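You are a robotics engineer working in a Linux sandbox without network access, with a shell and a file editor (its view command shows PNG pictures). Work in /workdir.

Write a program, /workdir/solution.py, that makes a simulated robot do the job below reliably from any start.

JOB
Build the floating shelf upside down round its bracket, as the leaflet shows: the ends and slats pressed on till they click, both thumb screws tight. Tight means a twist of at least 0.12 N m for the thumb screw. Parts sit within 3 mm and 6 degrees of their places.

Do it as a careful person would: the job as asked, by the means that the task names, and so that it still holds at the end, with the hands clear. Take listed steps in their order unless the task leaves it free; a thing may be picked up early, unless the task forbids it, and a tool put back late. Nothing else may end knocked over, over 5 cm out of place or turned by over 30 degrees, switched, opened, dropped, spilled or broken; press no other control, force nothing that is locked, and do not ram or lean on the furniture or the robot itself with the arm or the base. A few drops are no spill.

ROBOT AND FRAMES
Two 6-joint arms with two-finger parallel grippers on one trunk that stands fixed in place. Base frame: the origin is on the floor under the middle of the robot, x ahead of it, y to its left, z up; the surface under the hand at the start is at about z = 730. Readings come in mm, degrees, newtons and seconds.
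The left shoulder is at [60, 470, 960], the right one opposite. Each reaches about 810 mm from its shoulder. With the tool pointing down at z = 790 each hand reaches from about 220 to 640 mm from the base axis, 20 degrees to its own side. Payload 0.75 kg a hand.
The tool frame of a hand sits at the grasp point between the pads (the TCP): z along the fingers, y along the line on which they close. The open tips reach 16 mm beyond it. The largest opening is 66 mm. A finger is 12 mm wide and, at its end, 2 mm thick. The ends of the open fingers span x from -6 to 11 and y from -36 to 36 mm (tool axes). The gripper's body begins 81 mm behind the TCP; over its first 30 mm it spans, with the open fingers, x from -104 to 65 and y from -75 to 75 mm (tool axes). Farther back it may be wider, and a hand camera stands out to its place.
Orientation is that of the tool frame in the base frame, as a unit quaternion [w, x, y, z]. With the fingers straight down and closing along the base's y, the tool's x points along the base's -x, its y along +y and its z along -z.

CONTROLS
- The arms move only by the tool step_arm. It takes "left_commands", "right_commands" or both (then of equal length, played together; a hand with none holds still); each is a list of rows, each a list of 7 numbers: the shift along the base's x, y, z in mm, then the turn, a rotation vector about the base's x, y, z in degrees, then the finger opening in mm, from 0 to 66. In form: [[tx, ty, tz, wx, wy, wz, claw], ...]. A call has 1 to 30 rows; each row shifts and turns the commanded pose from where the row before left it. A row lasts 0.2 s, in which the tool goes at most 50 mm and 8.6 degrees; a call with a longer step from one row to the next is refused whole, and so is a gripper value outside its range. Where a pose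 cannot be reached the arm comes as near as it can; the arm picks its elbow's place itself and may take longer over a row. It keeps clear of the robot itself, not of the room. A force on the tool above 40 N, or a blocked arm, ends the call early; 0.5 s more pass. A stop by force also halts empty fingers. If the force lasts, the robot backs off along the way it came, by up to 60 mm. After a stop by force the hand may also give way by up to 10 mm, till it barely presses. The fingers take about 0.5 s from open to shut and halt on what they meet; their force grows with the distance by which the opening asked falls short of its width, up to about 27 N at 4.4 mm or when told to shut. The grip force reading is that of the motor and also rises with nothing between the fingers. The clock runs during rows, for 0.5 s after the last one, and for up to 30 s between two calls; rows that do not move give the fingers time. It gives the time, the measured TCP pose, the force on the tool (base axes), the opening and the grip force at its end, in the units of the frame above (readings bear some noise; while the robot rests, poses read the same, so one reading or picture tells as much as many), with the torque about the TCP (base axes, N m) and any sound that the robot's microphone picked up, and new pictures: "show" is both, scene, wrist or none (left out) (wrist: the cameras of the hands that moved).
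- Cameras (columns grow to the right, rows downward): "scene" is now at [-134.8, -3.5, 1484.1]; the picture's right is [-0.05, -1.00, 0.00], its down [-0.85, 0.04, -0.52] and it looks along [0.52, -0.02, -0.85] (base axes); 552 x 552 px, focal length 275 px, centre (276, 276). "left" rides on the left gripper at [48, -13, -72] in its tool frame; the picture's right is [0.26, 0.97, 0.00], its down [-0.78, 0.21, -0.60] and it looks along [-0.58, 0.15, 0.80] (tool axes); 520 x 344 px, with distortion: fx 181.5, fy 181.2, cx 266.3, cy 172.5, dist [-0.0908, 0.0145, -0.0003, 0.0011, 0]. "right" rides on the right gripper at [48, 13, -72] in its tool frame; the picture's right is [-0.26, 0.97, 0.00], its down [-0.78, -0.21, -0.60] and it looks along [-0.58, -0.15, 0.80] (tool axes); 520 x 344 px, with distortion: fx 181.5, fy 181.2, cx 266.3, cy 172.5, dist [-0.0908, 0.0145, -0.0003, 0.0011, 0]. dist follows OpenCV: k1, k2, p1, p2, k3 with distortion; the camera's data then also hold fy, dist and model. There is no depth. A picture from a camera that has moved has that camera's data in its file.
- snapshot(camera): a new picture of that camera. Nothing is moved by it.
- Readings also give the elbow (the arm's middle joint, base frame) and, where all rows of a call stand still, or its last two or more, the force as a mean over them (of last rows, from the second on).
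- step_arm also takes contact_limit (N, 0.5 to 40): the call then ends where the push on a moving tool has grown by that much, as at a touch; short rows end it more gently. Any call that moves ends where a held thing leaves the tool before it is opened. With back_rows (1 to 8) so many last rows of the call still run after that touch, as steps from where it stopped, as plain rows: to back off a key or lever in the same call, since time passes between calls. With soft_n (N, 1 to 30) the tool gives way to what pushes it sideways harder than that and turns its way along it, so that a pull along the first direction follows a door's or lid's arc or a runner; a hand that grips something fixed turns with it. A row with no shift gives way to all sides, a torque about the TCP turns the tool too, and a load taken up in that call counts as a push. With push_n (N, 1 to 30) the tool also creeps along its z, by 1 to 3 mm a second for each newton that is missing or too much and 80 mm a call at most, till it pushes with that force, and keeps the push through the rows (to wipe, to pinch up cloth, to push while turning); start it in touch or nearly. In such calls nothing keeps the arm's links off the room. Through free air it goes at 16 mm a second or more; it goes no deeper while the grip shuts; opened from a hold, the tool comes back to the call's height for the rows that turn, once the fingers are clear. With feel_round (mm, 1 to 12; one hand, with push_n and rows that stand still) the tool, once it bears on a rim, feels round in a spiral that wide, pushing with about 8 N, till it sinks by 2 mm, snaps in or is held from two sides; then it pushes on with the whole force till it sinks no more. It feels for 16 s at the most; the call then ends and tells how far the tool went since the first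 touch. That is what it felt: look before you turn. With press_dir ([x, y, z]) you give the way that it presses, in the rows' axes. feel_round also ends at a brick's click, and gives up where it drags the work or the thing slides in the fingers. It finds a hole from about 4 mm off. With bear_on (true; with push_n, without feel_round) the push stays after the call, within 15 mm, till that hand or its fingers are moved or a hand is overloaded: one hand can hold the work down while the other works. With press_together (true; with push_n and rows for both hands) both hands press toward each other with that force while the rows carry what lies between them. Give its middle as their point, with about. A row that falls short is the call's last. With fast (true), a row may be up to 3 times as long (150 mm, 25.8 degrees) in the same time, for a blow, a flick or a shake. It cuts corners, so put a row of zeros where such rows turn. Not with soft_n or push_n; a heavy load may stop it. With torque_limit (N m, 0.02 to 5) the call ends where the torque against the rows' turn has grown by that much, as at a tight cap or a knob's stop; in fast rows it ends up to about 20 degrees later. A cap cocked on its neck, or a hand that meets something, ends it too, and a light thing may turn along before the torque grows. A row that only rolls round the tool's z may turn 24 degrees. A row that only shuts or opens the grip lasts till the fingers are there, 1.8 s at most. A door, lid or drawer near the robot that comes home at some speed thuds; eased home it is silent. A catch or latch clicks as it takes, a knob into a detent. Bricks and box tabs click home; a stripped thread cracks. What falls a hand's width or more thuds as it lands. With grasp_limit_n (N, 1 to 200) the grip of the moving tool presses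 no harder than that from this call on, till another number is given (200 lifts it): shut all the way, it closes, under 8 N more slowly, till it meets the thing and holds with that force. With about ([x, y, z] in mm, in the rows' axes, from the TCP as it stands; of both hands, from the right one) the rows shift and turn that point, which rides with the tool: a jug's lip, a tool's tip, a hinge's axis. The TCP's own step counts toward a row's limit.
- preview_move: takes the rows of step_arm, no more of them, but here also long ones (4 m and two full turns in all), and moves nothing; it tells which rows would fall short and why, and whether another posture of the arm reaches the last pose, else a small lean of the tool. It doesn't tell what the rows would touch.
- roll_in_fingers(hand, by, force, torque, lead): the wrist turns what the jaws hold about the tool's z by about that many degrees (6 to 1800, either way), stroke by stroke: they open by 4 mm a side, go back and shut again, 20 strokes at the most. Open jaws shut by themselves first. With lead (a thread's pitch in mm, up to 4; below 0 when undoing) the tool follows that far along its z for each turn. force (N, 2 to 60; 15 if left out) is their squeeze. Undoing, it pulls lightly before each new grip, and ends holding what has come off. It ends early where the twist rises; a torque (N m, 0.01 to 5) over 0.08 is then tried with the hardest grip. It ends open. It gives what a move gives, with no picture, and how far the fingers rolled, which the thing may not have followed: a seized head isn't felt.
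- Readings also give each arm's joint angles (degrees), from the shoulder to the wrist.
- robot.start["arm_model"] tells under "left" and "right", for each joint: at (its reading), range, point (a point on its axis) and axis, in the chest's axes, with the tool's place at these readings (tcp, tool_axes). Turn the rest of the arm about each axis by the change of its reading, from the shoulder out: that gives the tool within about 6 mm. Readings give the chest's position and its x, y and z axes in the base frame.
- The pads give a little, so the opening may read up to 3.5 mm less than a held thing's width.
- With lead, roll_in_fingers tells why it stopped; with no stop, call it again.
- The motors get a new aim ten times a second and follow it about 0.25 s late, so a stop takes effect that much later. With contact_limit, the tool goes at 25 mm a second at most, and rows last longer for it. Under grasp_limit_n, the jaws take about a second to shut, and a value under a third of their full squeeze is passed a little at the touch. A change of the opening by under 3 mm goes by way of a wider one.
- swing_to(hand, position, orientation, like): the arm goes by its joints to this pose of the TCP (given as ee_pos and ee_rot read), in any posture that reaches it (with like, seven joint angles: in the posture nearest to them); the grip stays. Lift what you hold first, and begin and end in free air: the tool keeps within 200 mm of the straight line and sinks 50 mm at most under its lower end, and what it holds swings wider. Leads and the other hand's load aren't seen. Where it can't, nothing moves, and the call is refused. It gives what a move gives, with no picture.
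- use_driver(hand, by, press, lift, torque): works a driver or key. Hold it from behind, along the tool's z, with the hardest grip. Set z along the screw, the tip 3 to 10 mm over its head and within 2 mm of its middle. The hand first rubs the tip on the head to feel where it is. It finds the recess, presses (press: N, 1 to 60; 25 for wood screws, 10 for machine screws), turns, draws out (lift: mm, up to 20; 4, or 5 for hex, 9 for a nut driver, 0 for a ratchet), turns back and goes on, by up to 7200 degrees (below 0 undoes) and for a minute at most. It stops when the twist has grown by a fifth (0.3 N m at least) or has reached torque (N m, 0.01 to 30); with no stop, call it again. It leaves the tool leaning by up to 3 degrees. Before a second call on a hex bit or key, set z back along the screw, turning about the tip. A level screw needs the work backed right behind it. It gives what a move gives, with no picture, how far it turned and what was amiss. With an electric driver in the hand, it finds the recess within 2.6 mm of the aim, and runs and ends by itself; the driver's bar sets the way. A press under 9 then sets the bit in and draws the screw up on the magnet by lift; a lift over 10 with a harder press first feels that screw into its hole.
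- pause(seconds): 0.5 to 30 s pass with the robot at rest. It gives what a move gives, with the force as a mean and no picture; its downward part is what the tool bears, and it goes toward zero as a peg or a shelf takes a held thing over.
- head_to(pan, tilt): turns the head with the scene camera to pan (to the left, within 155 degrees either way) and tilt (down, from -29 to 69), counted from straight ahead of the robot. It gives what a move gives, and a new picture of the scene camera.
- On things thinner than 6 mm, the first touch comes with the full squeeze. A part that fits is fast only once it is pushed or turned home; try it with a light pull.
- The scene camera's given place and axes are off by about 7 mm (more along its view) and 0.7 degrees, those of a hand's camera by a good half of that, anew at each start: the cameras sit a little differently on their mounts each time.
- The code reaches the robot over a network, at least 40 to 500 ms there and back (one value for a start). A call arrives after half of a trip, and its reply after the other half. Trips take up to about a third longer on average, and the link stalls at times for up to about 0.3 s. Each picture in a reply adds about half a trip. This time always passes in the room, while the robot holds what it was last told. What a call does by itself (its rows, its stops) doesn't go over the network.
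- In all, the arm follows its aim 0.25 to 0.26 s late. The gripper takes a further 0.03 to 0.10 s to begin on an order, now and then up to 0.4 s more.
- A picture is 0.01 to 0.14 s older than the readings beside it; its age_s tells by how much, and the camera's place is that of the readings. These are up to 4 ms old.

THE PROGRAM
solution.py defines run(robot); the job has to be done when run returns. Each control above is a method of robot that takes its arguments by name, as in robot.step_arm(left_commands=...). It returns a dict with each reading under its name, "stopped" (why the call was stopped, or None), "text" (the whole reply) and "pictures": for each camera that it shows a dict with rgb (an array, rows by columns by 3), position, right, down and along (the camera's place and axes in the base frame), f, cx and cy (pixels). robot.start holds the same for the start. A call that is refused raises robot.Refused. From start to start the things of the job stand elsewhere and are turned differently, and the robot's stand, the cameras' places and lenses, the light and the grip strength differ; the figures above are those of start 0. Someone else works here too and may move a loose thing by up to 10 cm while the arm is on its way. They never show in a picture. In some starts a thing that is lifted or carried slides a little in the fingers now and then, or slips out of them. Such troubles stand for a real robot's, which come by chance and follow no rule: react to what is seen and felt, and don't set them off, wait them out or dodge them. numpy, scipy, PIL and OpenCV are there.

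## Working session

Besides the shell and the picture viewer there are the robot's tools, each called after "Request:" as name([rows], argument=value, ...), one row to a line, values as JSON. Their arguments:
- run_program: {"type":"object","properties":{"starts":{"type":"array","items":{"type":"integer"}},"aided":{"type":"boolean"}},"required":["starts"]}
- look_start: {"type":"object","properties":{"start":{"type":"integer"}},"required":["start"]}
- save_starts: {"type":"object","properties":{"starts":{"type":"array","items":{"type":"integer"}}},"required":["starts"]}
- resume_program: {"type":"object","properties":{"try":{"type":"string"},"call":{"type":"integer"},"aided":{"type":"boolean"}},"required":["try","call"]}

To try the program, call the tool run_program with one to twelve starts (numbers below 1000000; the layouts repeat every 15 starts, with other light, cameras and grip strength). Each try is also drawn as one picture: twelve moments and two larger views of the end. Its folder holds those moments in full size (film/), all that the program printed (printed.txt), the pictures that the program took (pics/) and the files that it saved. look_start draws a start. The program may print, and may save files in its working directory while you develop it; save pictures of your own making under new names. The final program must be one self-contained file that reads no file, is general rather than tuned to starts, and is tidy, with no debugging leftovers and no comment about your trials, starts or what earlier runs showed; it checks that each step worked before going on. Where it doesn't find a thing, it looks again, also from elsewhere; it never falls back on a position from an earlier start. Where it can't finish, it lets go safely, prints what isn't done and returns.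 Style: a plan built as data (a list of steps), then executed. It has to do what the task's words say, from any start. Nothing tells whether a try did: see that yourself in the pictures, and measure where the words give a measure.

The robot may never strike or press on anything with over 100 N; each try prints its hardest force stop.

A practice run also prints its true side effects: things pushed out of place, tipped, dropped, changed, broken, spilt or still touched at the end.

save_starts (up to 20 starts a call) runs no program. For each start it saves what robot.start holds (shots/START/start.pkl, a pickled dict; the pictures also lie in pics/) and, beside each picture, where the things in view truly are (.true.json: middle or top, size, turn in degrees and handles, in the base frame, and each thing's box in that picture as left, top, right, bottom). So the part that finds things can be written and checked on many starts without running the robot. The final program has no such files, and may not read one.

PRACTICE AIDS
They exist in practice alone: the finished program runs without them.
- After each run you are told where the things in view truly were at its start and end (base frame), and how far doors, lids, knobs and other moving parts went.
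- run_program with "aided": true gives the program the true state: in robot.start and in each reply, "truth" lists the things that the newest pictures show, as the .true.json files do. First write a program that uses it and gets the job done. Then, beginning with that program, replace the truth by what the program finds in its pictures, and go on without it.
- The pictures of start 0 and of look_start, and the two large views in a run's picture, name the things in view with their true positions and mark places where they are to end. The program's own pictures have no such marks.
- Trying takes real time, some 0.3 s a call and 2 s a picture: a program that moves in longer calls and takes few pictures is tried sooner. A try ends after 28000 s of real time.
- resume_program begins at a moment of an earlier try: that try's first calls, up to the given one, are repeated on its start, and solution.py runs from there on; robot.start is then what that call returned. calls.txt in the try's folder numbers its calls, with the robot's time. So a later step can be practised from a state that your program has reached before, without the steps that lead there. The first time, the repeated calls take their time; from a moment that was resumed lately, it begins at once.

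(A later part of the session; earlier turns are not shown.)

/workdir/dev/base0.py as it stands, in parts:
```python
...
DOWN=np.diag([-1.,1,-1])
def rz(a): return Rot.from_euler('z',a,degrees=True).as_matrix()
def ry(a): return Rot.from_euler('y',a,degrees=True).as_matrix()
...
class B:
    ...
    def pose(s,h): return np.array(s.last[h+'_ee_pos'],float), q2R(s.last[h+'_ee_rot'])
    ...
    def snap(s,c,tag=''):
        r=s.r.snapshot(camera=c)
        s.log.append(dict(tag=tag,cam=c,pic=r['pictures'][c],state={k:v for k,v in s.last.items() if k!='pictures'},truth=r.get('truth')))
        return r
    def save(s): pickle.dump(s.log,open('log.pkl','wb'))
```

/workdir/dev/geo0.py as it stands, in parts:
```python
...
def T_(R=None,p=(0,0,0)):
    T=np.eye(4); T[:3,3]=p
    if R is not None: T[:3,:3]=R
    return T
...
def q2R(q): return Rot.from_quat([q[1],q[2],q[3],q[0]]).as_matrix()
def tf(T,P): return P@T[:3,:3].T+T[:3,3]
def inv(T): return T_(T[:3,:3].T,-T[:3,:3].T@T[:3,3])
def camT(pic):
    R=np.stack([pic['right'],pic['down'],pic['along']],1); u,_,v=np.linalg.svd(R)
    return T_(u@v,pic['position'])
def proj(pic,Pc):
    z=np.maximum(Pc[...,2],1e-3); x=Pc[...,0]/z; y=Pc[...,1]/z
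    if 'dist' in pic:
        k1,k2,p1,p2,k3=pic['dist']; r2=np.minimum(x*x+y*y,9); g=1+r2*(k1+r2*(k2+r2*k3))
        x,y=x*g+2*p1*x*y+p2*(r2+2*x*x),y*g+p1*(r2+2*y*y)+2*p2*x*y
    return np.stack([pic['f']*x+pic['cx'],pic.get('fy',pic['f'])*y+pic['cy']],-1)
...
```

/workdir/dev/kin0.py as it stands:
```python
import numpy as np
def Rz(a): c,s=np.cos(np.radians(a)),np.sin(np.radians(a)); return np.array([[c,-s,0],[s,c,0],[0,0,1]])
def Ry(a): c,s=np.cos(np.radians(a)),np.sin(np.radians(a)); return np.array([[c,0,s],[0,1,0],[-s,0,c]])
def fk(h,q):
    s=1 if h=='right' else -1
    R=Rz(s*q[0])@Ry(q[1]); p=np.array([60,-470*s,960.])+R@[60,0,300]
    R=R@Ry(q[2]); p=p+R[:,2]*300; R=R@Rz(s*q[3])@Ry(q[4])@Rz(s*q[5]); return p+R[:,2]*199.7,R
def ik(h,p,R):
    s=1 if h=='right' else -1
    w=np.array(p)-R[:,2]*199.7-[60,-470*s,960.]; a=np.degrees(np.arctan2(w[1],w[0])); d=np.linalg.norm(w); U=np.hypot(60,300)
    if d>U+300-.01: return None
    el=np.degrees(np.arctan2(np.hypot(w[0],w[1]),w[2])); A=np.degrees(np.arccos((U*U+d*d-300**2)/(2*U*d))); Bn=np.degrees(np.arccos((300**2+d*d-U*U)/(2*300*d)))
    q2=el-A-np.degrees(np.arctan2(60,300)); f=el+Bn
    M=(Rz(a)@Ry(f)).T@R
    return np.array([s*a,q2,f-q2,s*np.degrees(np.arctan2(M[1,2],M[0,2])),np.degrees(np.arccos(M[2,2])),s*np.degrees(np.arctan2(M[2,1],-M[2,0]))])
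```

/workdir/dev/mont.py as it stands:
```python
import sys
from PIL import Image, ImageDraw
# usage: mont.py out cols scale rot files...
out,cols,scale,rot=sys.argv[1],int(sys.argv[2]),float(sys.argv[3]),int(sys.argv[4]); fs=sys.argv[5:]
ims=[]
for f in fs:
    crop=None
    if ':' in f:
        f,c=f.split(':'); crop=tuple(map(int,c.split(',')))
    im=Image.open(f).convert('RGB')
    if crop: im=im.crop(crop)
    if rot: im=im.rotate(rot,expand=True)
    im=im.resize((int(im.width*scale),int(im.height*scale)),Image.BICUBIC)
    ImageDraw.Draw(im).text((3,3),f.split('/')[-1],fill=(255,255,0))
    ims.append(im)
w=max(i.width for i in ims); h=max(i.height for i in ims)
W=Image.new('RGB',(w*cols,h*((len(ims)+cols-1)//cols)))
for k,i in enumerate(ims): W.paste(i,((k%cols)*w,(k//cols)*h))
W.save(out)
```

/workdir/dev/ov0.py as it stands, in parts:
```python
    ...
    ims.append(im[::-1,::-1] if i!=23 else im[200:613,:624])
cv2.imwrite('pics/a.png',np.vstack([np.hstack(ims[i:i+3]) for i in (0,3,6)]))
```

```bash
cd /workdir; cat dev/base0.py dev/kin0.py > solution.py; cat >> solution.py <<'EOF'
def run(robot):
    b=B(robot); b.quiet=True
    th=[x for x in robot.start['truth'] if 'board' in x['name']][0]; bx,by=th['centre'][:2]
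    def both(pl,pr,gl,gr):
        rows={}; n=1; D={}
        for h,(p,R) in (('left',pl),('right',pr)):
            p0,R0=b.cmd[h]; d=np.array(p)-p0; w=Rot.from_matrix(R@R0.T).as_rotvec(degrees=True); D[h]=np.r_[d,w]
            n=int(max(n,np.ceil(np.linalg.norm(d)/45),np.ceil(np.linalg.norm(w)/8.4))); b.cmd[h]=(np.array(p,float),R)
        b.grip={'left':gl,'right':gr}
        b.last=robot.step_arm(**{h+'_commands':[[*map(float,D[h]/n),b.grip[h]]]*n+[[0,0,0,0,0,0,b.grip[h]]]*2 for h in D})
        if b.last['stopped'] or 'out of reach' in b.last['text']: print(b.last['text'])
    def view(h,x,y,yaw,hgt=230):
        for pitch in range(-10,50,5):
            R=rz(yaw)@ry(-pitch)@DOWN; d=R@[-0.16,0,0.987]; c=np.array([x,y,739])-d*hgt/-d[2]*(1 if pitch<25 else .85); p=c-R@[48,0,-72]
            q=ik(h,p,R)
            if q is not None and q[1]<60 and q[2]>30 and q[2]<150: return p,R
        print('no view',h,x,y,yaw); return b.cmd[h]
    park={'left':([260,520,1000],DOWN),'right':([260,-520,1000],DOWN)}
    both(park['left'],park['right'],66,66); b.snap('scene','scene')
    for k,(x,y,yaw,hg) in enumerate([(bx-170,by+300,-10,230),(bx-60,by+330,0,230),(bx+50,by+280,-10,230),(bx+160,by+330,-10,230),(bx+140,by+200,-35,230),(bx+60,by+60,-50,230),(bx-80,by+100,-70,230),(bx-30,by+280,-85,200),(bx-30,by+280,60,200)]):
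        both(view('left',x,y,yaw,hg),park['right'],66,66); b.snap('left','survey')
        if k==4: 
            both(b.cmd['left'],park['right'],30,66); b.snap('left','fing')
            both(b.cmd['left'],park['right'],10,66); b.snap('left','fing')
    for k,(x,y,yaw,hg) in enumerate([(bx-130,by-150,20,230),(bx,by-250,0,230),(bx+110,by-120,20,230),(bx+60,by,50,230),(bx-100,by-20,80,230),(bx,by-200,-50,200)]):
        both(park['left'],view('right',x,y,yaw,hg),66,66); b.snap('right','survey')
        if k==3: 
            both(park['left'],b.cmd['right'],66,30); b.snap('right','fing')
            both(park['left'],b.cmd['right'],66,10); b.snap('right','fing')
    b.save()
EOF
```

```text
(no output)
```

Request:
run_program(starts=[0,3,4,5], aided=true)

```text
start 0: the program ran to its end; ended at 54 s after 40 calls; force stops 0; side effects: none; picture: runs/006_start0/film.png
truly, at the start (base frame, mm): notched rib middle [412.0, 195.0, 757.0], turned -92.0 degrees; notched rib middle [304.0, 247.0, 757.0], turned -4.0 degrees; notched rib middle [352.0, 295.0, 757.0], turned -175.0 degrees; long spar middle [425.0, 165.0, 755.0], turned 0.0 degrees; wall bracket middle [323.0, -50.0, 754.0], turned -90.0 degrees; shelf end piece middle [459.0, 255.0, 758.0], turned 96.0 degrees; shelf end piece middle [465.0, 295.0, 758.0], turned -88.0 degrees; plain slat middle [425.0, -388.0, 754.0], turned 0.0 degrees; drilled slat middle [425.0, -298.0, 754.0], turned 0.0 degrees; thumb screw middle [436.0, 348.0, 754.0], turned -176.0 degrees; thumb screw middle [418.0, -34.0, 754.0], turned -84.0 degrees; floating shelf parts board middle [425.0, -50.0, 746.0], turned -90.0 degrees; shelf top panel middle [524.0, -50.0, 763.0], turned -90.0 degrees
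truly, at the end (base frame, mm): notched rib middle [412.0, 195.0, 757.0], turned -92.0 degrees; notched rib middle [304.0, 247.0, 757.0], turned -4.0 degrees; notched rib middle [352.0, 295.0, 757.0], turned -175.0 degrees; long spar middle [425.0, 165.0, 755.0], turned 0.0 degrees; wall bracket middle [323.0, -50.0, 754.0], turned -90.0 degrees; shelf end piece middle [459.0, 255.0, 758.0], turned 96.0 degrees; shelf end piece middle [465.0, 295.0, 758.0], turned -88.0 degrees; plain slat middle [425.0, -388.0, 754.0], turned 0.0 degrees; drilled slat middle [425.0, -298.0, 754.0], turned 0.0 degrees; thumb screw middle [436.0, 348.0, 754.0], turned -176.0 degrees; thumb screw middle [418.0, -34.0, 754.0], turned -84.0 degrees; floating shelf parts board middle [425.0, -50.0, 746.0], turned -90.0 degrees; shelf top panel middle [524.0, -50.0, 763.0], turned -90.0 degrees; round foot middle [520.0, -545.0, 739.0], turned -90.0 degrees; tapered stem middle [610.0, -545.0, 741.0], turned -90.0 degrees; finial collar middle [520.0, -625.0, 735.0], turned -90.0 degrees

start 3: the program ran to its end; ended at 49 s after 40 calls; force stops 0; side effects: none; picture: runs/006_start3/film.png
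truly, at the start (base frame, mm): notched rib middle [370.0, 270.0, 757.0], turned -87.0 degrees; notched rib middle [466.0, 103.0, 757.0], turned 16.0 degrees; notched rib middle [409.0, 355.0, 757.0], turned 148.0 degrees; long spar middle [451.0, 219.0, 755.0], turned 180.0 degrees; wall bracket middle [373.0, 0.0, 754.0], turned -90.0 degrees; shelf end piece middle [515.0, 285.0, 758.0], turned -92.0 degrees; shelf end piece middle [555.0, 369.0, 758.0], turned 36.0 degrees; plain slat middle [475.0, -338.0, 754.0], turned 0.0 degrees; drilled slat middle [475.0, -248.0, 754.0], turned 0.0 degrees; thumb screw middle [450.0, 179.0, 754.0], turned 173.0 degrees; thumb screw middle [659.0, 239.0, 743.0], turned 8.0 degrees; floating shelf parts board middle [475.0, 0.0, 746.0], turned -90.0 degrees; shelf top panel middle [574.0, 0.0, 763.0], turned -90.0 degrees
truly, at the end (base frame, mm): notched rib middle [370.0, 270.0, 757.0], turned -87.0 degrees; notched rib middle [466.0, 103.0, 757.0], turned 16.0 degrees; notched rib middle [409.0, 355.0, 757.0], turned 148.0 degrees; long spar middle [451.0, 219.0, 755.0], turned 180.0 degrees; wall bracket middle [373.0, 0.0, 754.0], turned -90.0 degrees; shelf end piece middle [515.0, 285.0, 758.0], turned -92.0 degrees; shelf end piece middle [555.0, 369.0, 758.0], turned 36.0 degrees; plain slat middle [475.0, -338.0, 754.0], turned 0.0 degrees; drilled slat middle [475.0, -248.0, 754.0], turned 0.0 degrees; thumb screw middle [659.0, 239.0, 743.0], turned 8.0 degrees; floating shelf parts board middle [475.0, 0.0, 746.0], turned -90.0 degrees; shelf top panel middle [574.0, 0.0, 763.0], turned -90.0 degrees; round foot middle [570.0, -495.0, 739.0], turned -90.0 degrees; tapered stem middle [660.0, -495.0,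 741.0], turned -90.0 degrees; floating shelf leaflet middle [807.0, -31.0, 863.0], turned -101.0 degrees; finial collar middle [570.0, -575.0, 735.0], turned -90.0 degrees

start 4: the program ran to its end; ended at 51 s after 40 calls; force stops 0; side effects: none; picture: runs/006_start4/film.png
truly, at the start (base frame, mm): notched rib middle [436.0, 264.0, 757.0], turned 120.0 degrees; notched rib middle [374.0, 318.0, 757.0], turned -90.0 degrees; notched rib middle [378.0, 366.0, 757.0], turned -93.0 degrees; long spar middle [278.0, 230.0, 736.0], turned 89.0 degrees; wall bracket middle [373.0, 0.0, 754.0], turned -90.0 degrees; shelf end piece middle [485.0, 130.0, 758.0], turned 173.0 degrees; shelf end piece middle [515.0, 345.0, 758.0], turned -88.0 degrees; plain slat middle [475.0, -338.0, 754.0], turned 0.0 degrees; drilled slat middle [475.0, -248.0, 754.0], turned 0.0 degrees; thumb screw middle [520.0, 225.0, 754.0], turned -153.0 degrees; thumb screw middle [656.0, 243.0, 745.0], turned 27.0 degrees; floating shelf parts board middle [475.0, 0.0, 746.0], turned -90.0 degrees; shelf top panel middle [574.0, 0.0, 763.0], turned -90.0 degrees
truly, at the end (base frame, mm): notched rib middle [436.0, 264.0, 757.0], turned 120.0 degrees; notched rib middle [374.0, 318.0, 757.0], turned -90.0 degrees; notched rib middle [378.0, 366.0, 757.0], turned -93.0 degrees; long spar middle [278.0, 230.0, 736.0], turned 89.0 degrees; wall bracket middle [373.0, 0.0, 754.0], turned -90.0 degrees; shelf end piece middle [485.0, 130.0, 758.0], turned 173.0 degrees; shelf end piece middle [515.0, 345.0, 758.0], turned -88.0 degrees; plain slat middle [475.0, -338.0, 754.0], turned 0.0 degrees; drilled slat middle [475.0, -248.0, 754.0], turned 0.0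 degrees; thumb screw middle [520.0, 225.0, 754.0], turned -153.0 degrees; thumb screw middle [656.0, 243.0, 745.0], turned 27.0 degrees; floating shelf parts board middle [475.0, 0.0, 746.0], turned -90.0 degrees; shelf top panel middle [574.0, 0.0, 763.0], turned -90.0 degrees; round foot middle [570.0, -495.0, 739.0], turned -90.0 degrees; tapered stem middle [660.0, -495.0, 741.0], turned -90.0 degrees; finial collar middle [570.0, -575.0, 735.0], turned -90.0 degrees

start 5: the program ran to its end; ended at 47 s after 40 calls; force stops 0; side effects: none; picture: runs/006_start5/film.png
truly, at the start (base frame, mm): notched rib middle [474.0, 41.0, 757.0], turned -162.0 degrees; notched rib middle [280.0, 69.0, 736.0], turned -119.0 degrees; notched rib middle [391.0, 353.0, 757.0], turned 86.0 degrees; long spar middle [475.0, 215.0, 755.0], turned 0.0 degrees; wall bracket middle [373.0, 0.0, 754.0], turned -90.0 degrees; shelf end piece middle [515.0, 285.0, 758.0], turned -92.0 degrees; shelf end piece middle [515.0, 345.0, 758.0], turned -88.0 degrees; plain slat middle [475.0, -338.0, 754.0], turned 0.0 degrees; drilled slat middle [475.0, -248.0, 754.0], turned 0.0 degrees; thumb screw middle [465.0, 405.0, 743.0], turned -159.0 degrees; thumb screw middle [656.0, 198.0, 745.0], turned 4.0 degrees; floating shelf parts board middle [475.0, 0.0, 746.0], turned -90.0 degrees; shelf top panel middle [574.0, 0.0, 763.0], turned -90.0 degrees
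truly, at the end (base frame, mm): notched rib middle [474.0, 41.0, 757.0], turned -162.0 degrees; notched rib middle [280.0, 69.0, 736.0], turned -119.0 degrees; notched rib middle [391.0, 353.0, 757.0], turned 86.0 degrees; long spar middle [475.0, 215.0, 755.0], turned 0.0 degrees; wall bracket middle [373.0, 0.0, 754.0], turned -90.0 degrees; shelf end piece middle [515.0, 285.0, 758.0], turned -92.0 degrees; shelf end piece middle [515.0, 345.0, 758.0], turned -88.0 degrees; plain slat middle [475.0, -338.0, 754.0], turned 0.0 degrees; drilled slat middle [475.0, -248.0, 754.0], turned 0.0 degrees; thumb screw middle [465.0, 405.0, 743.0], turned -159.0 degrees; thumb screw middle [656.0, 198.0, 745.0], turned 4.0 degrees; floating shelf parts board middle [475.0, 0.0, 746.0], turned -90.0 degrees; shelf top panel middle [574.0, 0.0, 763.0], turned -90.0 degrees; round foot middle [570.0, -495.0, 739.0], turned -90.0 degrees; tapered stem middle [660.0, -495.0, 741.0], turned -90.0 degrees; finial collar middle [570.0, -575.0, 735.0], turned -90.0 degrees
```

Request:
run_program(starts=[1,2,6,7,8,9,10,11,12,13,14], aided=true)

```text
start 1: the program ran to its end; ended at 46 s after 40 calls; force stops 0; side effects: none; picture: runs/007_start1/film.png
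truly, at the start (base frame, mm): notched rib middle [415.0, 118.0, 757.0], turned 180.0 degrees; notched rib middle [324.0, 368.0, 757.0], turned -90.0 degrees; notched rib middle [305.0, 402.0, 757.0], turned -91.0 degrees; long spar middle [425.0, 265.0, 755.0], turned 0.0 degrees; wall bracket middle [323.0, 50.0, 754.0], turned -90.0 degrees; shelf end piece middle [318.0, 329.0, 758.0], turned -90.0 degrees; shelf end piece middle [465.0, 395.0, 758.0], turned -88.0 degrees; plain slat middle [425.0, -288.0, 754.0], turned 0.0 degrees; drilled slat middle [425.0, -198.0, 754.0], turned 0.0 degrees; thumb screw middle [414.0, 232.0, 754.0], turned 92.0 degrees; thumb screw middle [513.0, 439.0, 754.0], turned -55.0 degrees; floating shelf parts board middle [425.0, 50.0, 746.0], turned -90.0 degrees; shelf top panel middle [524.0, 50.0, 763.0], turned -90.0 degrees; floating shelf leaflet middle [752.0, 94.0, 863.0], turned -96.0 degrees
truly, at the end (base frame, mm): notched rib middle [415.0, 118.0, 757.0], turned 180.0 degrees; notched rib middle [324.0, 368.0, 757.0], turned -90.0 degrees; notched rib middle [305.0, 402.0, 757.0], turned -91.0 degrees; long spar middle [425.0, 265.0, 755.0], turned 0.0 degrees; wall bracket middle [323.0, 50.0, 754.0], turned -90.0 degrees; shelf end piece middle [318.0, 329.0, 758.0], turned -90.0 degrees; shelf end piece middle [465.0, 395.0, 758.0], turned -88.0 degrees; plain slat middle [425.0, -288.0, 754.0], turned 0.0 degrees; drilled slat middle [425.0, -198.0, 754.0], turned 0.0 degrees; thumb screw middle [414.0, 232.0, 754.0], turned 92.0 degrees; thumb screw middle [513.0, 439.0, 754.0], turned -55.0 degrees; floating shelf parts board middle [425.0, 50.0, 746.0], turned -90.0 degrees; shelf top panel middle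 [524.0, 50.0, 763.0], turned -90.0 degrees; round foot middle [520.0, -445.0, 739.0], turned -90.0 degrees; tapered stem middle [610.0, -445.0, 741.0], turned -90.0 degrees; finial collar middle [520.0, -525.0, 735.0], turned -90.0 degrees

start 2: the program ran to its end; ended at 54 s after 40 calls; force stops 0; side effects: none; picture: runs/007_start2/film.png
truly, at the start (base frame, mm): notched rib middle [370.0, 270.0, 757.0], turned -87.0 degrees; notched rib middle [374.0, 318.0, 757.0], turned -90.0 degrees; notched rib middle [378.0, 366.0, 757.0], turned -93.0 degrees; long spar middle [443.0, 221.0, 755.0], turned -178.0 degrees; wall bracket middle [373.0, 0.0, 754.0], turned -90.0 degrees; shelf end piece middle [515.0, 285.0, 758.0], turned -92.0 degrees; shelf end piece middle [555.0, 358.0, 758.0], turned 32.0 degrees; plain slat middle [475.0, -338.0, 754.0], turned 0.0 degrees; drilled slat middle [475.0, -248.0, 754.0], turned 0.0 degrees; thumb screw middle [484.0, 104.0, 754.0], turned -85.0 degrees; thumb screw middle [619.0, 295.0, 758.0], turned -90.0 degrees; floating shelf parts board middle [475.0, 0.0, 746.0], turned -90.0 degrees; shelf top panel middle [574.0, 0.0, 763.0], turned -90.0 degrees
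truly, at the end (base frame, mm): notched rib middle [370.0, 270.0, 757.0], turned -87.0 degrees; notched rib middle [374.0, 318.0, 757.0], turned -90.0 degrees; notched rib middle [378.0, 366.0, 757.0], turned -93.0 degrees; long spar middle [443.0, 221.0, 755.0], turned -178.0 degrees; wall bracket middle [373.0, 0.0, 754.0], turned -90.0 degrees; shelf end piece middle [515.0, 285.0, 758.0], turned -92.0 degrees; shelf end piece middle [555.0, 358.0, 758.0], turned 32.0 degrees; plain slat middle [475.0, -338.0, 754.0], turned 0.0 degrees; drilled slat middle [475.0, -248.0, 754.0], turned 0.0 degrees; floating shelf parts board middle [475.0, 0.0, 746.0], turned -90.0 degrees; shelf top panel middle [574.0, 0.0, 763.0], turned -90.0 degrees; round foot middle [570.0, -495.0, 739.0], turned -90.0 degrees; tapered stem middle [660.0, -495.0, 741.0], turned -90.0 degrees; floating shelf leaflet middle [824.0, -49.0, 863.0], turned -77.0 degrees; finial collar middle [570.0, -575.0, 735.0], turned -90.0 degrees; spool spindle middle [750.0, -495.0, 745.0], turned -90.0 degrees

start 6: the program ran to its end; ended at 44 s after 40 calls; force stops 0; side effects: none; picture: runs/007_start6/film.png
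truly, at the start (base frame, mm): notched rib middle [370.0, 170.0, 757.0], turned -87.0 degrees; notched rib middle [305.0, 268.0, 757.0], turned -7.0 degrees; notched rib middle [378.0, 266.0, 757.0], turned -93.0 degrees; long spar middle [475.0, 115.0, 755.0], turned 0.0 degrees; wall bracket middle [373.0, -100.0, 754.0], turned -90.0 degrees; shelf end piece middle [567.0, 298.0, 758.0], turned -89.0 degrees; shelf end piece middle [494.0, 187.0, 758.0], turned 80.0 degrees; plain slat middle [475.0, -438.0, 754.0], turned 0.0 degrees; drilled slat middle [475.0, -348.0, 754.0], turned 0.0 degrees; thumb screw middle [479.0, 294.0, 754.0], turned -11.0 degrees; thumb screw middle [545.0, 241.0, 754.0], turned 87.0 degrees; floating shelf parts board middle [475.0, -100.0, 746.0], turned -90.0 degrees; shelf top panel middle [574.0, -100.0, 763.0], turned -90.0 degrees
truly, at the end (base frame, mm): notched rib middle [370.0, 170.0, 757.0], turned -87.0 degrees; notched rib middle [305.0, 268.0, 757.0], turned -7.0 degrees; notched rib middle [378.0, 266.0, 757.0], turned -93.0 degrees; long spar middle [475.0, 115.0, 755.0], turned 0.0 degrees; wall bracket middle [373.0, -100.0, 754.0], turned -90.0 degrees; shelf end piece middle [567.0, 298.0, 758.0], turned -89.0 degrees; shelf end piece middle [494.0, 187.0, 758.0], turned 80.0 degrees; plain slat middle [475.0, -438.0, 754.0], turned 0.0 degrees; drilled slat middle [475.0, -348.0, 754.0], turned 0.0 degrees; thumb screw middle [479.0, 294.0, 754.0], turned -11.0 degrees; thumb screw middle [545.0, 241.0, 754.0], turned 87.0 degrees; floating shelf parts board middle [475.0, -100.0, 746.0], turned -90.0 degrees; shelf top panel middle [574.0, -100.0, 763.0], turned -90.0 degrees; round foot middle [570.0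, -595.0, 739.0], turned -90.0 degrees; tapered stem middle [660.0, -595.0, 741.0], turned -90.0 degrees; floating shelf leaflet middle [821.0, -157.0, 863.0], turned -102.0 degrees

start 7: the program ran to its end; ended at 50 s after 40 calls; force stops 0; side effects: none; picture: runs/007_start7/film.png
truly, at the start (base frame, mm): notched rib middle [381.0, 175.0, 757.0], turned 118.0 degrees; notched rib middle [371.0, 240.0, 757.0], turned 89.0 degrees; notched rib middle [404.0, 278.0, 757.0], turned -92.0 degrees; long spar middle [475.0, 115.0, 755.0], turned 0.0 degrees; wall bracket middle [376.0, -70.0, 754.0], turned -93.0 degrees; shelf end piece middle [547.0, 161.0, 758.0], turned 86.0 degrees; shelf end piece middle [515.0, 245.0, 758.0], turned -88.0 degrees; plain slat middle [475.0, -438.0, 754.0], turned 0.0 degrees; drilled slat middle [475.0, -348.0, 754.0], turned 0.0 degrees; thumb screw middle [655.0, 235.0, 743.0], turned 12.0 degrees; thumb screw middle [645.0, 294.0, 754.0], turned 131.0 degrees; floating shelf parts board middle [475.0, -100.0, 746.0], turned -90.0 degrees; shelf top panel middle [574.0, -100.0, 763.0], turned -90.0 degrees
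truly, at the end (base frame, mm): notched rib middle [381.0, 175.0, 757.0], turned 118.0 degrees; notched rib middle [371.0, 240.0, 757.0], turned 89.0 degrees; notched rib middle [404.0, 278.0, 757.0], turned -92.0 degrees; long spar middle [475.0, 115.0, 755.0], turned 0.0 degrees; wall bracket middle [376.0, -70.0, 754.0], turned -93.0 degrees; shelf end piece middle [547.0, 161.0, 758.0], turned 86.0 degrees; shelf end piece middle [515.0, 245.0, 758.0], turned -88.0 degrees; plain slat middle [475.0, -438.0, 754.0], turned 0.0 degrees; drilled slat middle [475.0, -348.0, 754.0], turned 0.0 degrees; thumb screw middle [655.0, 235.0, 743.0], turned 12.0 degrees; floating shelf parts board middle [475.0, -100.0, 746.0], turned -90.0 degrees; shelf top panel middle [574.0, -100.0, 763.0], turned -90.0 degrees; round foot middle [570.0, -595.0, 739.0], turned -90.0 degrees; tapered stem middle [660.0, -595.0, 741.0], turned -90.0 degrees; finial collar middle [570.0, -675.0, 735.0], turned -90.0 degrees; spool spindle middle [750.0, -595.0, 745.0], turned -90.0 degrees

start 8: the program ran to its end; ended at 44 s after 40 calls; force stops 0; side effects: none; picture: runs/007_start8/film.png
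truly, at the start (base frame, mm): notched rib middle [464.0, 191.0, 757.0], turned -179.0 degrees; notched rib middle [374.0, 168.0, 757.0], turned -90.0 degrees; notched rib middle [348.0, 247.0, 757.0], turned -103.0 degrees; long spar middle [475.0, 65.0, 755.0], turned 0.0 degrees; wall bracket middle [373.0, -150.0, 754.0], turned -90.0 degrees; shelf end piece middle [494.0, 110.0, 758.0], turned -92.0 degrees; shelf end piece middle [530.0, 214.0, 758.0], turned -35.0 degrees; plain slat middle [475.0, -488.0, 754.0], turned 0.0 degrees; drilled slat middle [475.0, -398.0, 754.0], turned 0.0 degrees; thumb screw middle [451.0, -75.0, 754.0], turned 0.0 degrees; thumb screw middle [639.0, 179.0, 758.0], turned -93.0 degrees; floating shelf parts board middle [475.0, -150.0, 746.0], turned -90.0 degrees; shelf top panel middle [574.0, -150.0, 763.0], turned -90.0 degrees
truly, at the end (base frame, mm): notched rib middle [464.0, 191.0, 757.0], turned -179.0 degrees; notched rib middle [374.0, 168.0, 757.0], turned -90.0 degrees; notched rib middle [348.0, 247.0, 757.0], turned -103.0 degrees; long spar middle [475.0, 65.0, 755.0], turned 0.0 degrees; wall bracket middle [373.0, -150.0, 754.0], turned -90.0 degrees; shelf end piece middle [494.0, 110.0, 758.0], turned -92.0 degrees; shelf end piece middle [530.0, 214.0, 758.0], turned -35.0 degrees; plain slat middle [475.0, -488.0, 754.0], turned 0.0 degrees; drilled slat middle [475.0, -398.0, 754.0], turned 0.0 degrees; thumb screw middle [451.0, -75.0, 754.0], turned 0.0 degrees; thumb screw middle [639.0, 179.0, 758.0], turned -93.0 degrees; floating shelf parts board middle [475.0, -150.0, 746.0], turned -90.0 degrees; shelf top panel middle [574.0, -150.0, 763.0], turned -90.0 degrees; round foot middle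 [570.0, -645.0, 739.0], turned -90.0 degrees; tapered stem middle [660.0, -645.0, 741.0], turned -90.0 degrees; floating shelf leaflet middle [815.0, -224.0, 863.0], turned -82.0 degrees

start 9: the program ran to its end; ended at 47 s after 40 calls; force stops 0; side effects: none; picture: runs/007_start9/film.png
truly, at the start (base frame, mm): notched rib middle [311.0, 85.0, 757.0], turned 92.0 degrees; notched rib middle [324.0, 218.0, 757.0], turned -90.0 degrees; notched rib middle [555.0, 297.0, 757.0], turned 93.0 degrees; long spar middle [425.0, 115.0, 755.0], turned 0.0 degrees; wall bracket middle [323.0, -100.0, 754.0], turned -90.0 degrees; shelf end piece middle [415.0, -144.0, 758.0], turned -157.0 degrees; shelf end piece middle [474.0, 195.0, 758.0], turned -76.0 degrees; plain slat middle [425.0, -438.0, 754.0], turned 0.0 degrees; drilled slat middle [425.0, -348.0, 754.0], turned 0.0 degrees; thumb screw middle [609.0, 181.0, 745.0], turned 46.0 degrees; thumb screw middle [604.0, 126.0, 745.0], turned 119.0 degrees; floating shelf parts board middle [425.0, -100.0, 746.0], turned -90.0 degrees; shelf top panel middle [524.0, -100.0, 763.0], turned -90.0 degrees
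truly, at the end (base frame, mm): notched rib middle [311.0, 85.0, 757.0], turned 92.0 degrees; notched rib middle [324.0, 218.0, 757.0], turned -90.0 degrees; notched rib middle [555.0, 297.0, 757.0], turned 93.0 degrees; long spar middle [425.0, 115.0, 755.0], turned 0.0 degrees; wall bracket middle [323.0, -100.0, 754.0], turned -90.0 degrees; shelf end piece middle [415.0, -144.0, 758.0], turned -157.0 degrees; shelf end piece middle [474.0, 195.0, 758.0], turned -76.0 degrees; plain slat middle [425.0, -438.0, 754.0], turned 0.0 degrees; drilled slat middle [425.0, -348.0, 754.0], turned 0.0 degrees; thumb screw middle [604.0, 126.0, 745.0], turned 119.0 degrees; floating shelf parts board middle [425.0, -100.0, 746.0], turned -90.0 degrees; shelf top panel middle [524.0, -100.0, 763.0], turned -90.0 degrees; round foot middle [520.0, -595.0, 739.0], turned -90.0 degrees; tapered stem middle [610.0, -595.0, 741.0], turned -90.0 degrees; finial collar middle [520.0, -675.0, 735.0], turned -90.0 degrees; spool spindle middle [700.0, -595.0, 745.0], turned -90.0 degrees

start 10: the program ran to its end; ended at 50 s after 40 calls; force stops 0; side effects: none; picture: runs/007_start10/film.png
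truly, at the start (base frame, mm): notched rib middle [370.0, 270.0, 757.0], turned -87.0 degrees; notched rib middle [349.0, 185.0, 757.0], turned 91.0 degrees; notched rib middle [378.0, 366.0, 757.0], turned -93.0 degrees; long spar middle [475.0, 215.0, 755.0], turned 0.0 degrees; wall bracket middle [441.0, -4.0, 751.0], turned -90.0 degrees; shelf end piece middle [490.0, 253.0, 758.0], turned -102.0 degrees; shelf end piece middle [515.0, 345.0, 758.0], turned -88.0 degrees; plain slat middle [475.0, -338.0, 754.0], turned 0.0 degrees; drilled slat middle [475.0, -248.0, 754.0], turned 0.0 degrees; thumb screw middle [696.0, 369.0, 745.0], turned 42.0 degrees; thumb screw middle [329.0, 146.0, 754.0], turned -98.0 degrees; floating shelf parts board middle [475.0, 0.0, 746.0], turned -90.0 degrees; shelf top panel middle [574.0, 0.0, 763.0], turned -90.0 degrees
truly, at the end (base frame, mm): notched rib middle [370.0, 270.0, 757.0], turned -87.0 degrees; notched rib middle [349.0, 185.0, 757.0], turned 91.0 degrees; notched rib middle [378.0, 366.0, 757.0], turned -93.0 degrees; long spar middle [475.0, 215.0, 755.0], turned 0.0 degrees; wall bracket middle [441.0, -4.0, 751.0], turned -90.0 degrees; shelf end piece middle [490.0, 253.0, 758.0], turned -102.0 degrees; shelf end piece middle [515.0, 345.0, 758.0], turned -88.0 degrees; plain slat middle [475.0, -338.0, 754.0], turned 0.0 degrees; drilled slat middle [475.0, -248.0, 754.0], turned 0.0 degrees; thumb screw middle [696.0, 369.0, 745.0], turned 42.0 degrees; thumb screw middle [329.0, 146.0, 754.0], turned -98.0 degrees; floating shelf parts board middle [475.0, 0.0, 746.0], turned -90.0 degrees; shelf top panel middle [574.0, 0.0, 763.0], turned -90.0 degrees; round foot middle [570.0, -495.0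, 739.0], turned -90.0 degrees; tapered stem middle [660.0, -495.0, 741.0], turned -90.0 degrees; finial collar middle [570.0, -575.0, 735.0], turned -90.0 degrees

start 11: the program ran to its end; ended at 46 s after 40 calls; force stops 0; side effects: none; picture: runs/007_start11/film.png
truly, at the start (base frame, mm): notched rib middle [320.0, 170.0, 757.0], turned -87.0 degrees; notched rib middle [324.0, 218.0, 757.0], turned -90.0 degrees; notched rib middle [482.0, 293.0, 757.0], turned -77.0 degrees; long spar middle [425.0, 115.0, 755.0], turned 0.0 degrees; wall bracket middle [323.0, -100.0, 754.0], turned -90.0 degrees; shelf end piece middle [465.0, 185.0, 758.0], turned -92.0 degrees; shelf end piece middle [465.0, 245.0, 758.0], turned -88.0 degrees; plain slat middle [425.0, -438.0, 754.0], turned 0.0 degrees; drilled slat middle [425.0, -348.0, 754.0], turned 0.0 degrees; thumb screw middle [649.0, 252.0, 745.0], turned -99.0 degrees; thumb screw middle [569.0, 195.0, 758.0], turned -90.0 degrees; floating shelf parts board middle [425.0, -100.0, 746.0], turned -90.0 degrees; shelf top panel middle [524.0, -100.0, 763.0], turned -90.0 degrees; floating shelf leaflet middle [748.0, -140.0, 863.0], turned -94.0 degrees
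truly, at the end (base frame, mm): notched rib middle [320.0, 170.0, 757.0], turned -87.0 degrees; notched rib middle [324.0, 218.0, 757.0], turned -90.0 degrees; notched rib middle [482.0, 293.0, 757.0], turned -77.0 degrees; long spar middle [425.0, 115.0, 755.0], turned 0.0 degrees; wall bracket middle [323.0, -100.0, 754.0], turned -90.0 degrees; shelf end piece middle [465.0, 185.0, 758.0], turned -92.0 degrees; shelf end piece middle [465.0, 245.0, 758.0], turned -88.0 degrees; plain slat middle [425.0, -438.0, 754.0], turned 0.0 degrees; drilled slat middle [425.0, -348.0, 754.0], turned 0.0 degrees; thumb screw middle [649.0, 252.0, 745.0], turned -99.0 degrees; thumb screw middle [569.0, 195.0, 758.0], turned -90.0 degrees; floating shelf parts board middle [425.0, -100.0, 746.0], turned -90.0 degrees; shelf top panel middle [524.0, -100.0, 763.0], turned -90.0 degrees; round foot middle [520.0, -595.0, 739.0], turned -90.0 degrees; tapered stem middle [610.0, -595.0, 741.0], turned -90.0 degrees; floating shelf leaflet middle [748.0, -140.0, 863.0], turned -94.0 degrees

start 12: the program ran to its end; ended at 48 s after 40 calls; force stops 0; side effects: none; picture: runs/007_start12/film.png
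truly, at the start (base frame, mm): notched rib middle [370.0, 220.0, 757.0], turned -87.0 degrees; notched rib middle [374.0, 268.0, 757.0], turned -90.0 degrees; notched rib middle [378.0, 316.0, 757.0], turned -93.0 degrees; long spar middle [475.0, 165.0, 755.0], turned 0.0 degrees; wall bracket middle [373.0, -50.0, 754.0], turned -90.0 degrees; shelf end piece middle [515.0, 235.0, 758.0], turned -92.0 degrees; shelf end piece middle [515.0, 295.0, 758.0], turned -88.0 degrees; plain slat middle [475.0, -388.0, 754.0], turned 0.0 degrees; drilled slat middle [475.0, -298.0, 754.0], turned 0.0 degrees; thumb screw middle [500.0, 348.0, 754.0], turned 158.0 degrees; thumb screw middle [576.0, 342.0, 754.0], turned -126.0 degrees; floating shelf parts board middle [475.0, -50.0, 746.0], turned -90.0 degrees; shelf top panel middle [574.0, -50.0, 763.0], turned -90.0 degrees
truly, at the end (base frame, mm): notched rib middle [370.0, 220.0, 757.0], turned -87.0 degrees; notched rib middle [374.0, 268.0, 757.0], turned -90.0 degrees; notched rib middle [378.0, 316.0, 757.0], turned -93.0 degrees; long spar middle [475.0, 165.0, 755.0], turned 0.0 degrees; wall bracket middle [373.0, -50.0, 754.0], turned -90.0 degrees; shelf end piece middle [515.0, 235.0, 758.0], turned -92.0 degrees; shelf end piece middle [515.0, 295.0, 758.0], turned -88.0 degrees; plain slat middle [475.0, -388.0, 754.0], turned 0.0 degrees; drilled slat middle [475.0, -298.0, 754.0], turned 0.0 degrees; thumb screw middle [500.0, 348.0, 754.0], turned 158.0 degrees; thumb screw middle [576.0, 342.0, 754.0], turned -126.0 degrees; floating shelf parts board middle [475.0, -50.0, 746.0], turned -90.0 degrees; shelf top panel middle [574.0, -50.0, 763.0], turned -90.0 degrees; round foot middle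 [570.0, -545.0, 739.0], turned -90.0 degrees; tapered stem middle [660.0, -545.0, 741.0], turned -90.0 degrees; finial collar middle [570.0, -625.0, 735.0], turned -90.0 degrees

start 13: the program ran to its end; ended at 54 s after 40 calls; force stops 0; side effects: none; picture: runs/007_start13/film.png
truly, at the start (base frame, mm): notched rib middle [304.0, 120.0, 757.0], turned 9.0 degrees; notched rib middle [322.0, 218.0, 757.0], turned 111.0 degrees; notched rib middle [378.0, 266.0, 757.0], turned -93.0 degrees; long spar middle [460.0, 56.0, 755.0], turned -93.0 degrees; wall bracket middle [373.0, -100.0, 754.0], turned -90.0 degrees; shelf end piece middle [525.0, 287.0, 758.0], turned -95.0 degrees; shelf end piece middle [547.0, 207.0, 758.0], turned 72.0 degrees; plain slat middle [475.0, -438.0, 754.0], turned 0.0 degrees; drilled slat middle [475.0, -348.0, 754.0], turned 0.0 degrees; thumb screw middle [605.0, 148.0, 754.0], turned -9.0 degrees; thumb screw middle [638.0, 299.0, 754.0], turned -89.0 degrees; floating shelf parts board middle [475.0, -100.0, 746.0], turned -90.0 degrees; shelf top panel middle [574.0, -100.0, 763.0], turned -90.0 degrees; floating shelf leaflet middle [805.0, -130.0, 863.0], turned -92.0 degrees
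truly, at the end (base frame, mm): notched rib middle [304.0, 120.0, 757.0], turned 9.0 degrees; notched rib middle [322.0, 218.0, 757.0], turned 111.0 degrees; notched rib middle [378.0, 266.0, 757.0], turned -93.0 degrees; long spar middle [460.0, 56.0, 755.0], turned -93.0 degrees; wall bracket middle [373.0, -100.0, 754.0], turned -90.0 degrees; shelf end piece middle [525.0, 287.0, 758.0], turned -95.0 degrees; shelf end piece middle [547.0, 207.0, 758.0], turned 72.0 degrees; plain slat middle [475.0, -438.0, 754.0], turned 0.0 degrees; drilled slat middle [475.0, -348.0, 754.0], turned 0.0 degrees; thumb screw middle [605.0, 148.0, 754.0], turned -9.0 degrees; thumb screw middle [638.0, 299.0, 754.0], turned -89.0 degrees; floating shelf parts board middle [475.0, -100.0, 746.0], turned -90.0 degrees; shelf top panel middle [574.0, -100.0, 763.0], turned -90.0 degrees; round foot middle [570.0, -595.0, 739.0], turned -90.0 degrees; tapered stem middle [660.0, -595.0, 741.0], turned -90.0 degrees; floating shelf leaflet middle [805.0, -130.0, 863.0], turned -92.0 degrees

start 14: the program ran to its end; ended at 48 s after 40 calls; force stops 0; side effects: none; picture: runs/007_start14/film.png
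truly, at the start (base frame, mm): notched rib middle [326.0, 262.0, 757.0], turned -67.0 degrees; notched rib middle [231.0, 277.0, 736.0], turned -119.0 degrees; notched rib middle [339.0, 318.0, 757.0], turned 80.0 degrees; long spar middle [425.0, 165.0, 755.0], turned 0.0 degrees; wall bracket middle [323.0, -50.0, 754.0], turned -90.0 degrees; shelf end piece middle [433.0, 19.0, 758.0], turned 9.0 degrees; shelf end piece middle [453.0, 330.0, 758.0], turned -57.0 degrees; plain slat middle [425.0, -388.0, 754.0], turned 0.0 degrees; drilled slat middle [425.0, -298.0, 754.0], turned 0.0 degrees; thumb screw middle [554.0, 210.0, 757.0], turned -107.0 degrees; thumb screw middle [399.0, 115.0, 754.0], turned 2.0 degrees; floating shelf parts board middle [425.0, -50.0, 746.0], turned -90.0 degrees; shelf top panel middle [524.0, -50.0, 763.0], turned -90.0 degrees; floating shelf leaflet middle [756.0, 20.0, 863.0], turned -88.0 degrees
truly, at the end (base frame, mm): notched rib middle [326.0, 262.0, 757.0], turned -67.0 degrees; notched rib middle [231.0, 277.0, 736.0], turned -119.0 degrees; notched rib middle [339.0, 318.0, 757.0], turned 80.0 degrees; long spar middle [425.0, 165.0, 755.0], turned 0.0 degrees; wall bracket middle [323.0, -50.0, 754.0], turned -90.0 degrees; shelf end piece middle [433.0, 19.0, 758.0], turned 9.0 degrees; shelf end piece middle [453.0, 330.0, 758.0], turned -57.0 degrees; plain slat middle [425.0, -388.0, 754.0], turned 0.0 degrees; drilled slat middle [425.0, -298.0, 754.0], turned 0.0 degrees; thumb screw middle [554.0, 210.0, 757.0], turned -107.0 degrees; thumb screw middle [399.0, 115.0, 754.0], turned 2.0 degrees; floating shelf parts board middle [425.0, -50.0, 746.0], turned -90.0 degrees; shelf top panel middle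 [524.0, -50.0, 763.0], turned -90.0 degrees; round foot middle [520.0, -545.0, 739.0], turned -90.0 degrees; tapered stem middle [610.0, -545.0, 741.0], turned -90.0 degrees; finial collar middle [520.0, -625.0, 735.0], turned -90.0 degrees
```

```bash
cd /workdir; cat > dev/fing0.py <<'EOF'
import sys; sys.path.insert(0,'dev')
from geo0 import *
np.set_printoptions(precision=1,suppress=True,linewidth=170)
L=[e for e in pickle.load(open('runs/005_start1/log.pkl','rb')) if 'pic' in e]
def mount(e):
    h=e['cam']; st=e['state']; return inv(T_(q2R(st[h+'_ee_rot']),st[h+'_ee_pos']))@camT(e['pic'])
ims=[]
for i,y in ((0,-33),(0,33),(5,-33),(5,33)):
    e=L[i]; M=mount(e); print(M[:3].round(3).tolist())
    X,Z=np.meshgrid(np.arange(-50,45,.2),np.arange(-85,25,.2))
    P=np.stack([X,X*0+y,Z],-1); Pc=tf(inv(M),P); uv=proj(e['pic'],Pc).astype(np.float32); uv[Pc[...,2]<5]=-10
    im=cv2.remap(e['pic']['rgb'][...,::-1].copy(),uv,None,cv2.INTER_CUBIC); im=(255*(im/255.)**.6).astype(np.uint8)
    for x in range(-50,45,10): cv2.line(im,((x+50)*5,0),((x+50)*5,550),(0,200,0),1); cv2.putText(im,str(x),((x+50)*5+2,545),0,.4,(0,0,255))
    for z in range(-80,25,10): cv2.line(im,(0,(z+85)*5),(475,(z+85)*5),(0,200,0),1); cv2.putText(im,str(z),(2,(z+85)*5-2),0,.4,(0,0,255))
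    ims.append(im)
cv2.imwrite('pics/a.png',np.hstack(ims))
EOF
python3 dev/fing0.py
```

```text
[[-0.258, -0.775, -0.577, 49.098], [0.966, -0.208, -0.152, 13.067], [-0.003, -0.596, 0.803, -72.309]]
[[-0.258, -0.775, -0.577, 49.098], [0.966, -0.208, -0.152, 13.067], [-0.003, -0.596, 0.803, -72.309]]
[[0.256, -0.775, -0.577, 47.725], [0.967, 0.206, 0.151, -12.241], [0.002, -0.597, 0.802, -71.632]]
[[0.256, -0.775, -0.577, 47.725], [0.967, 0.206, 0.151, -12.241], [0.002, -0.597, 0.802, -71.632]]
```

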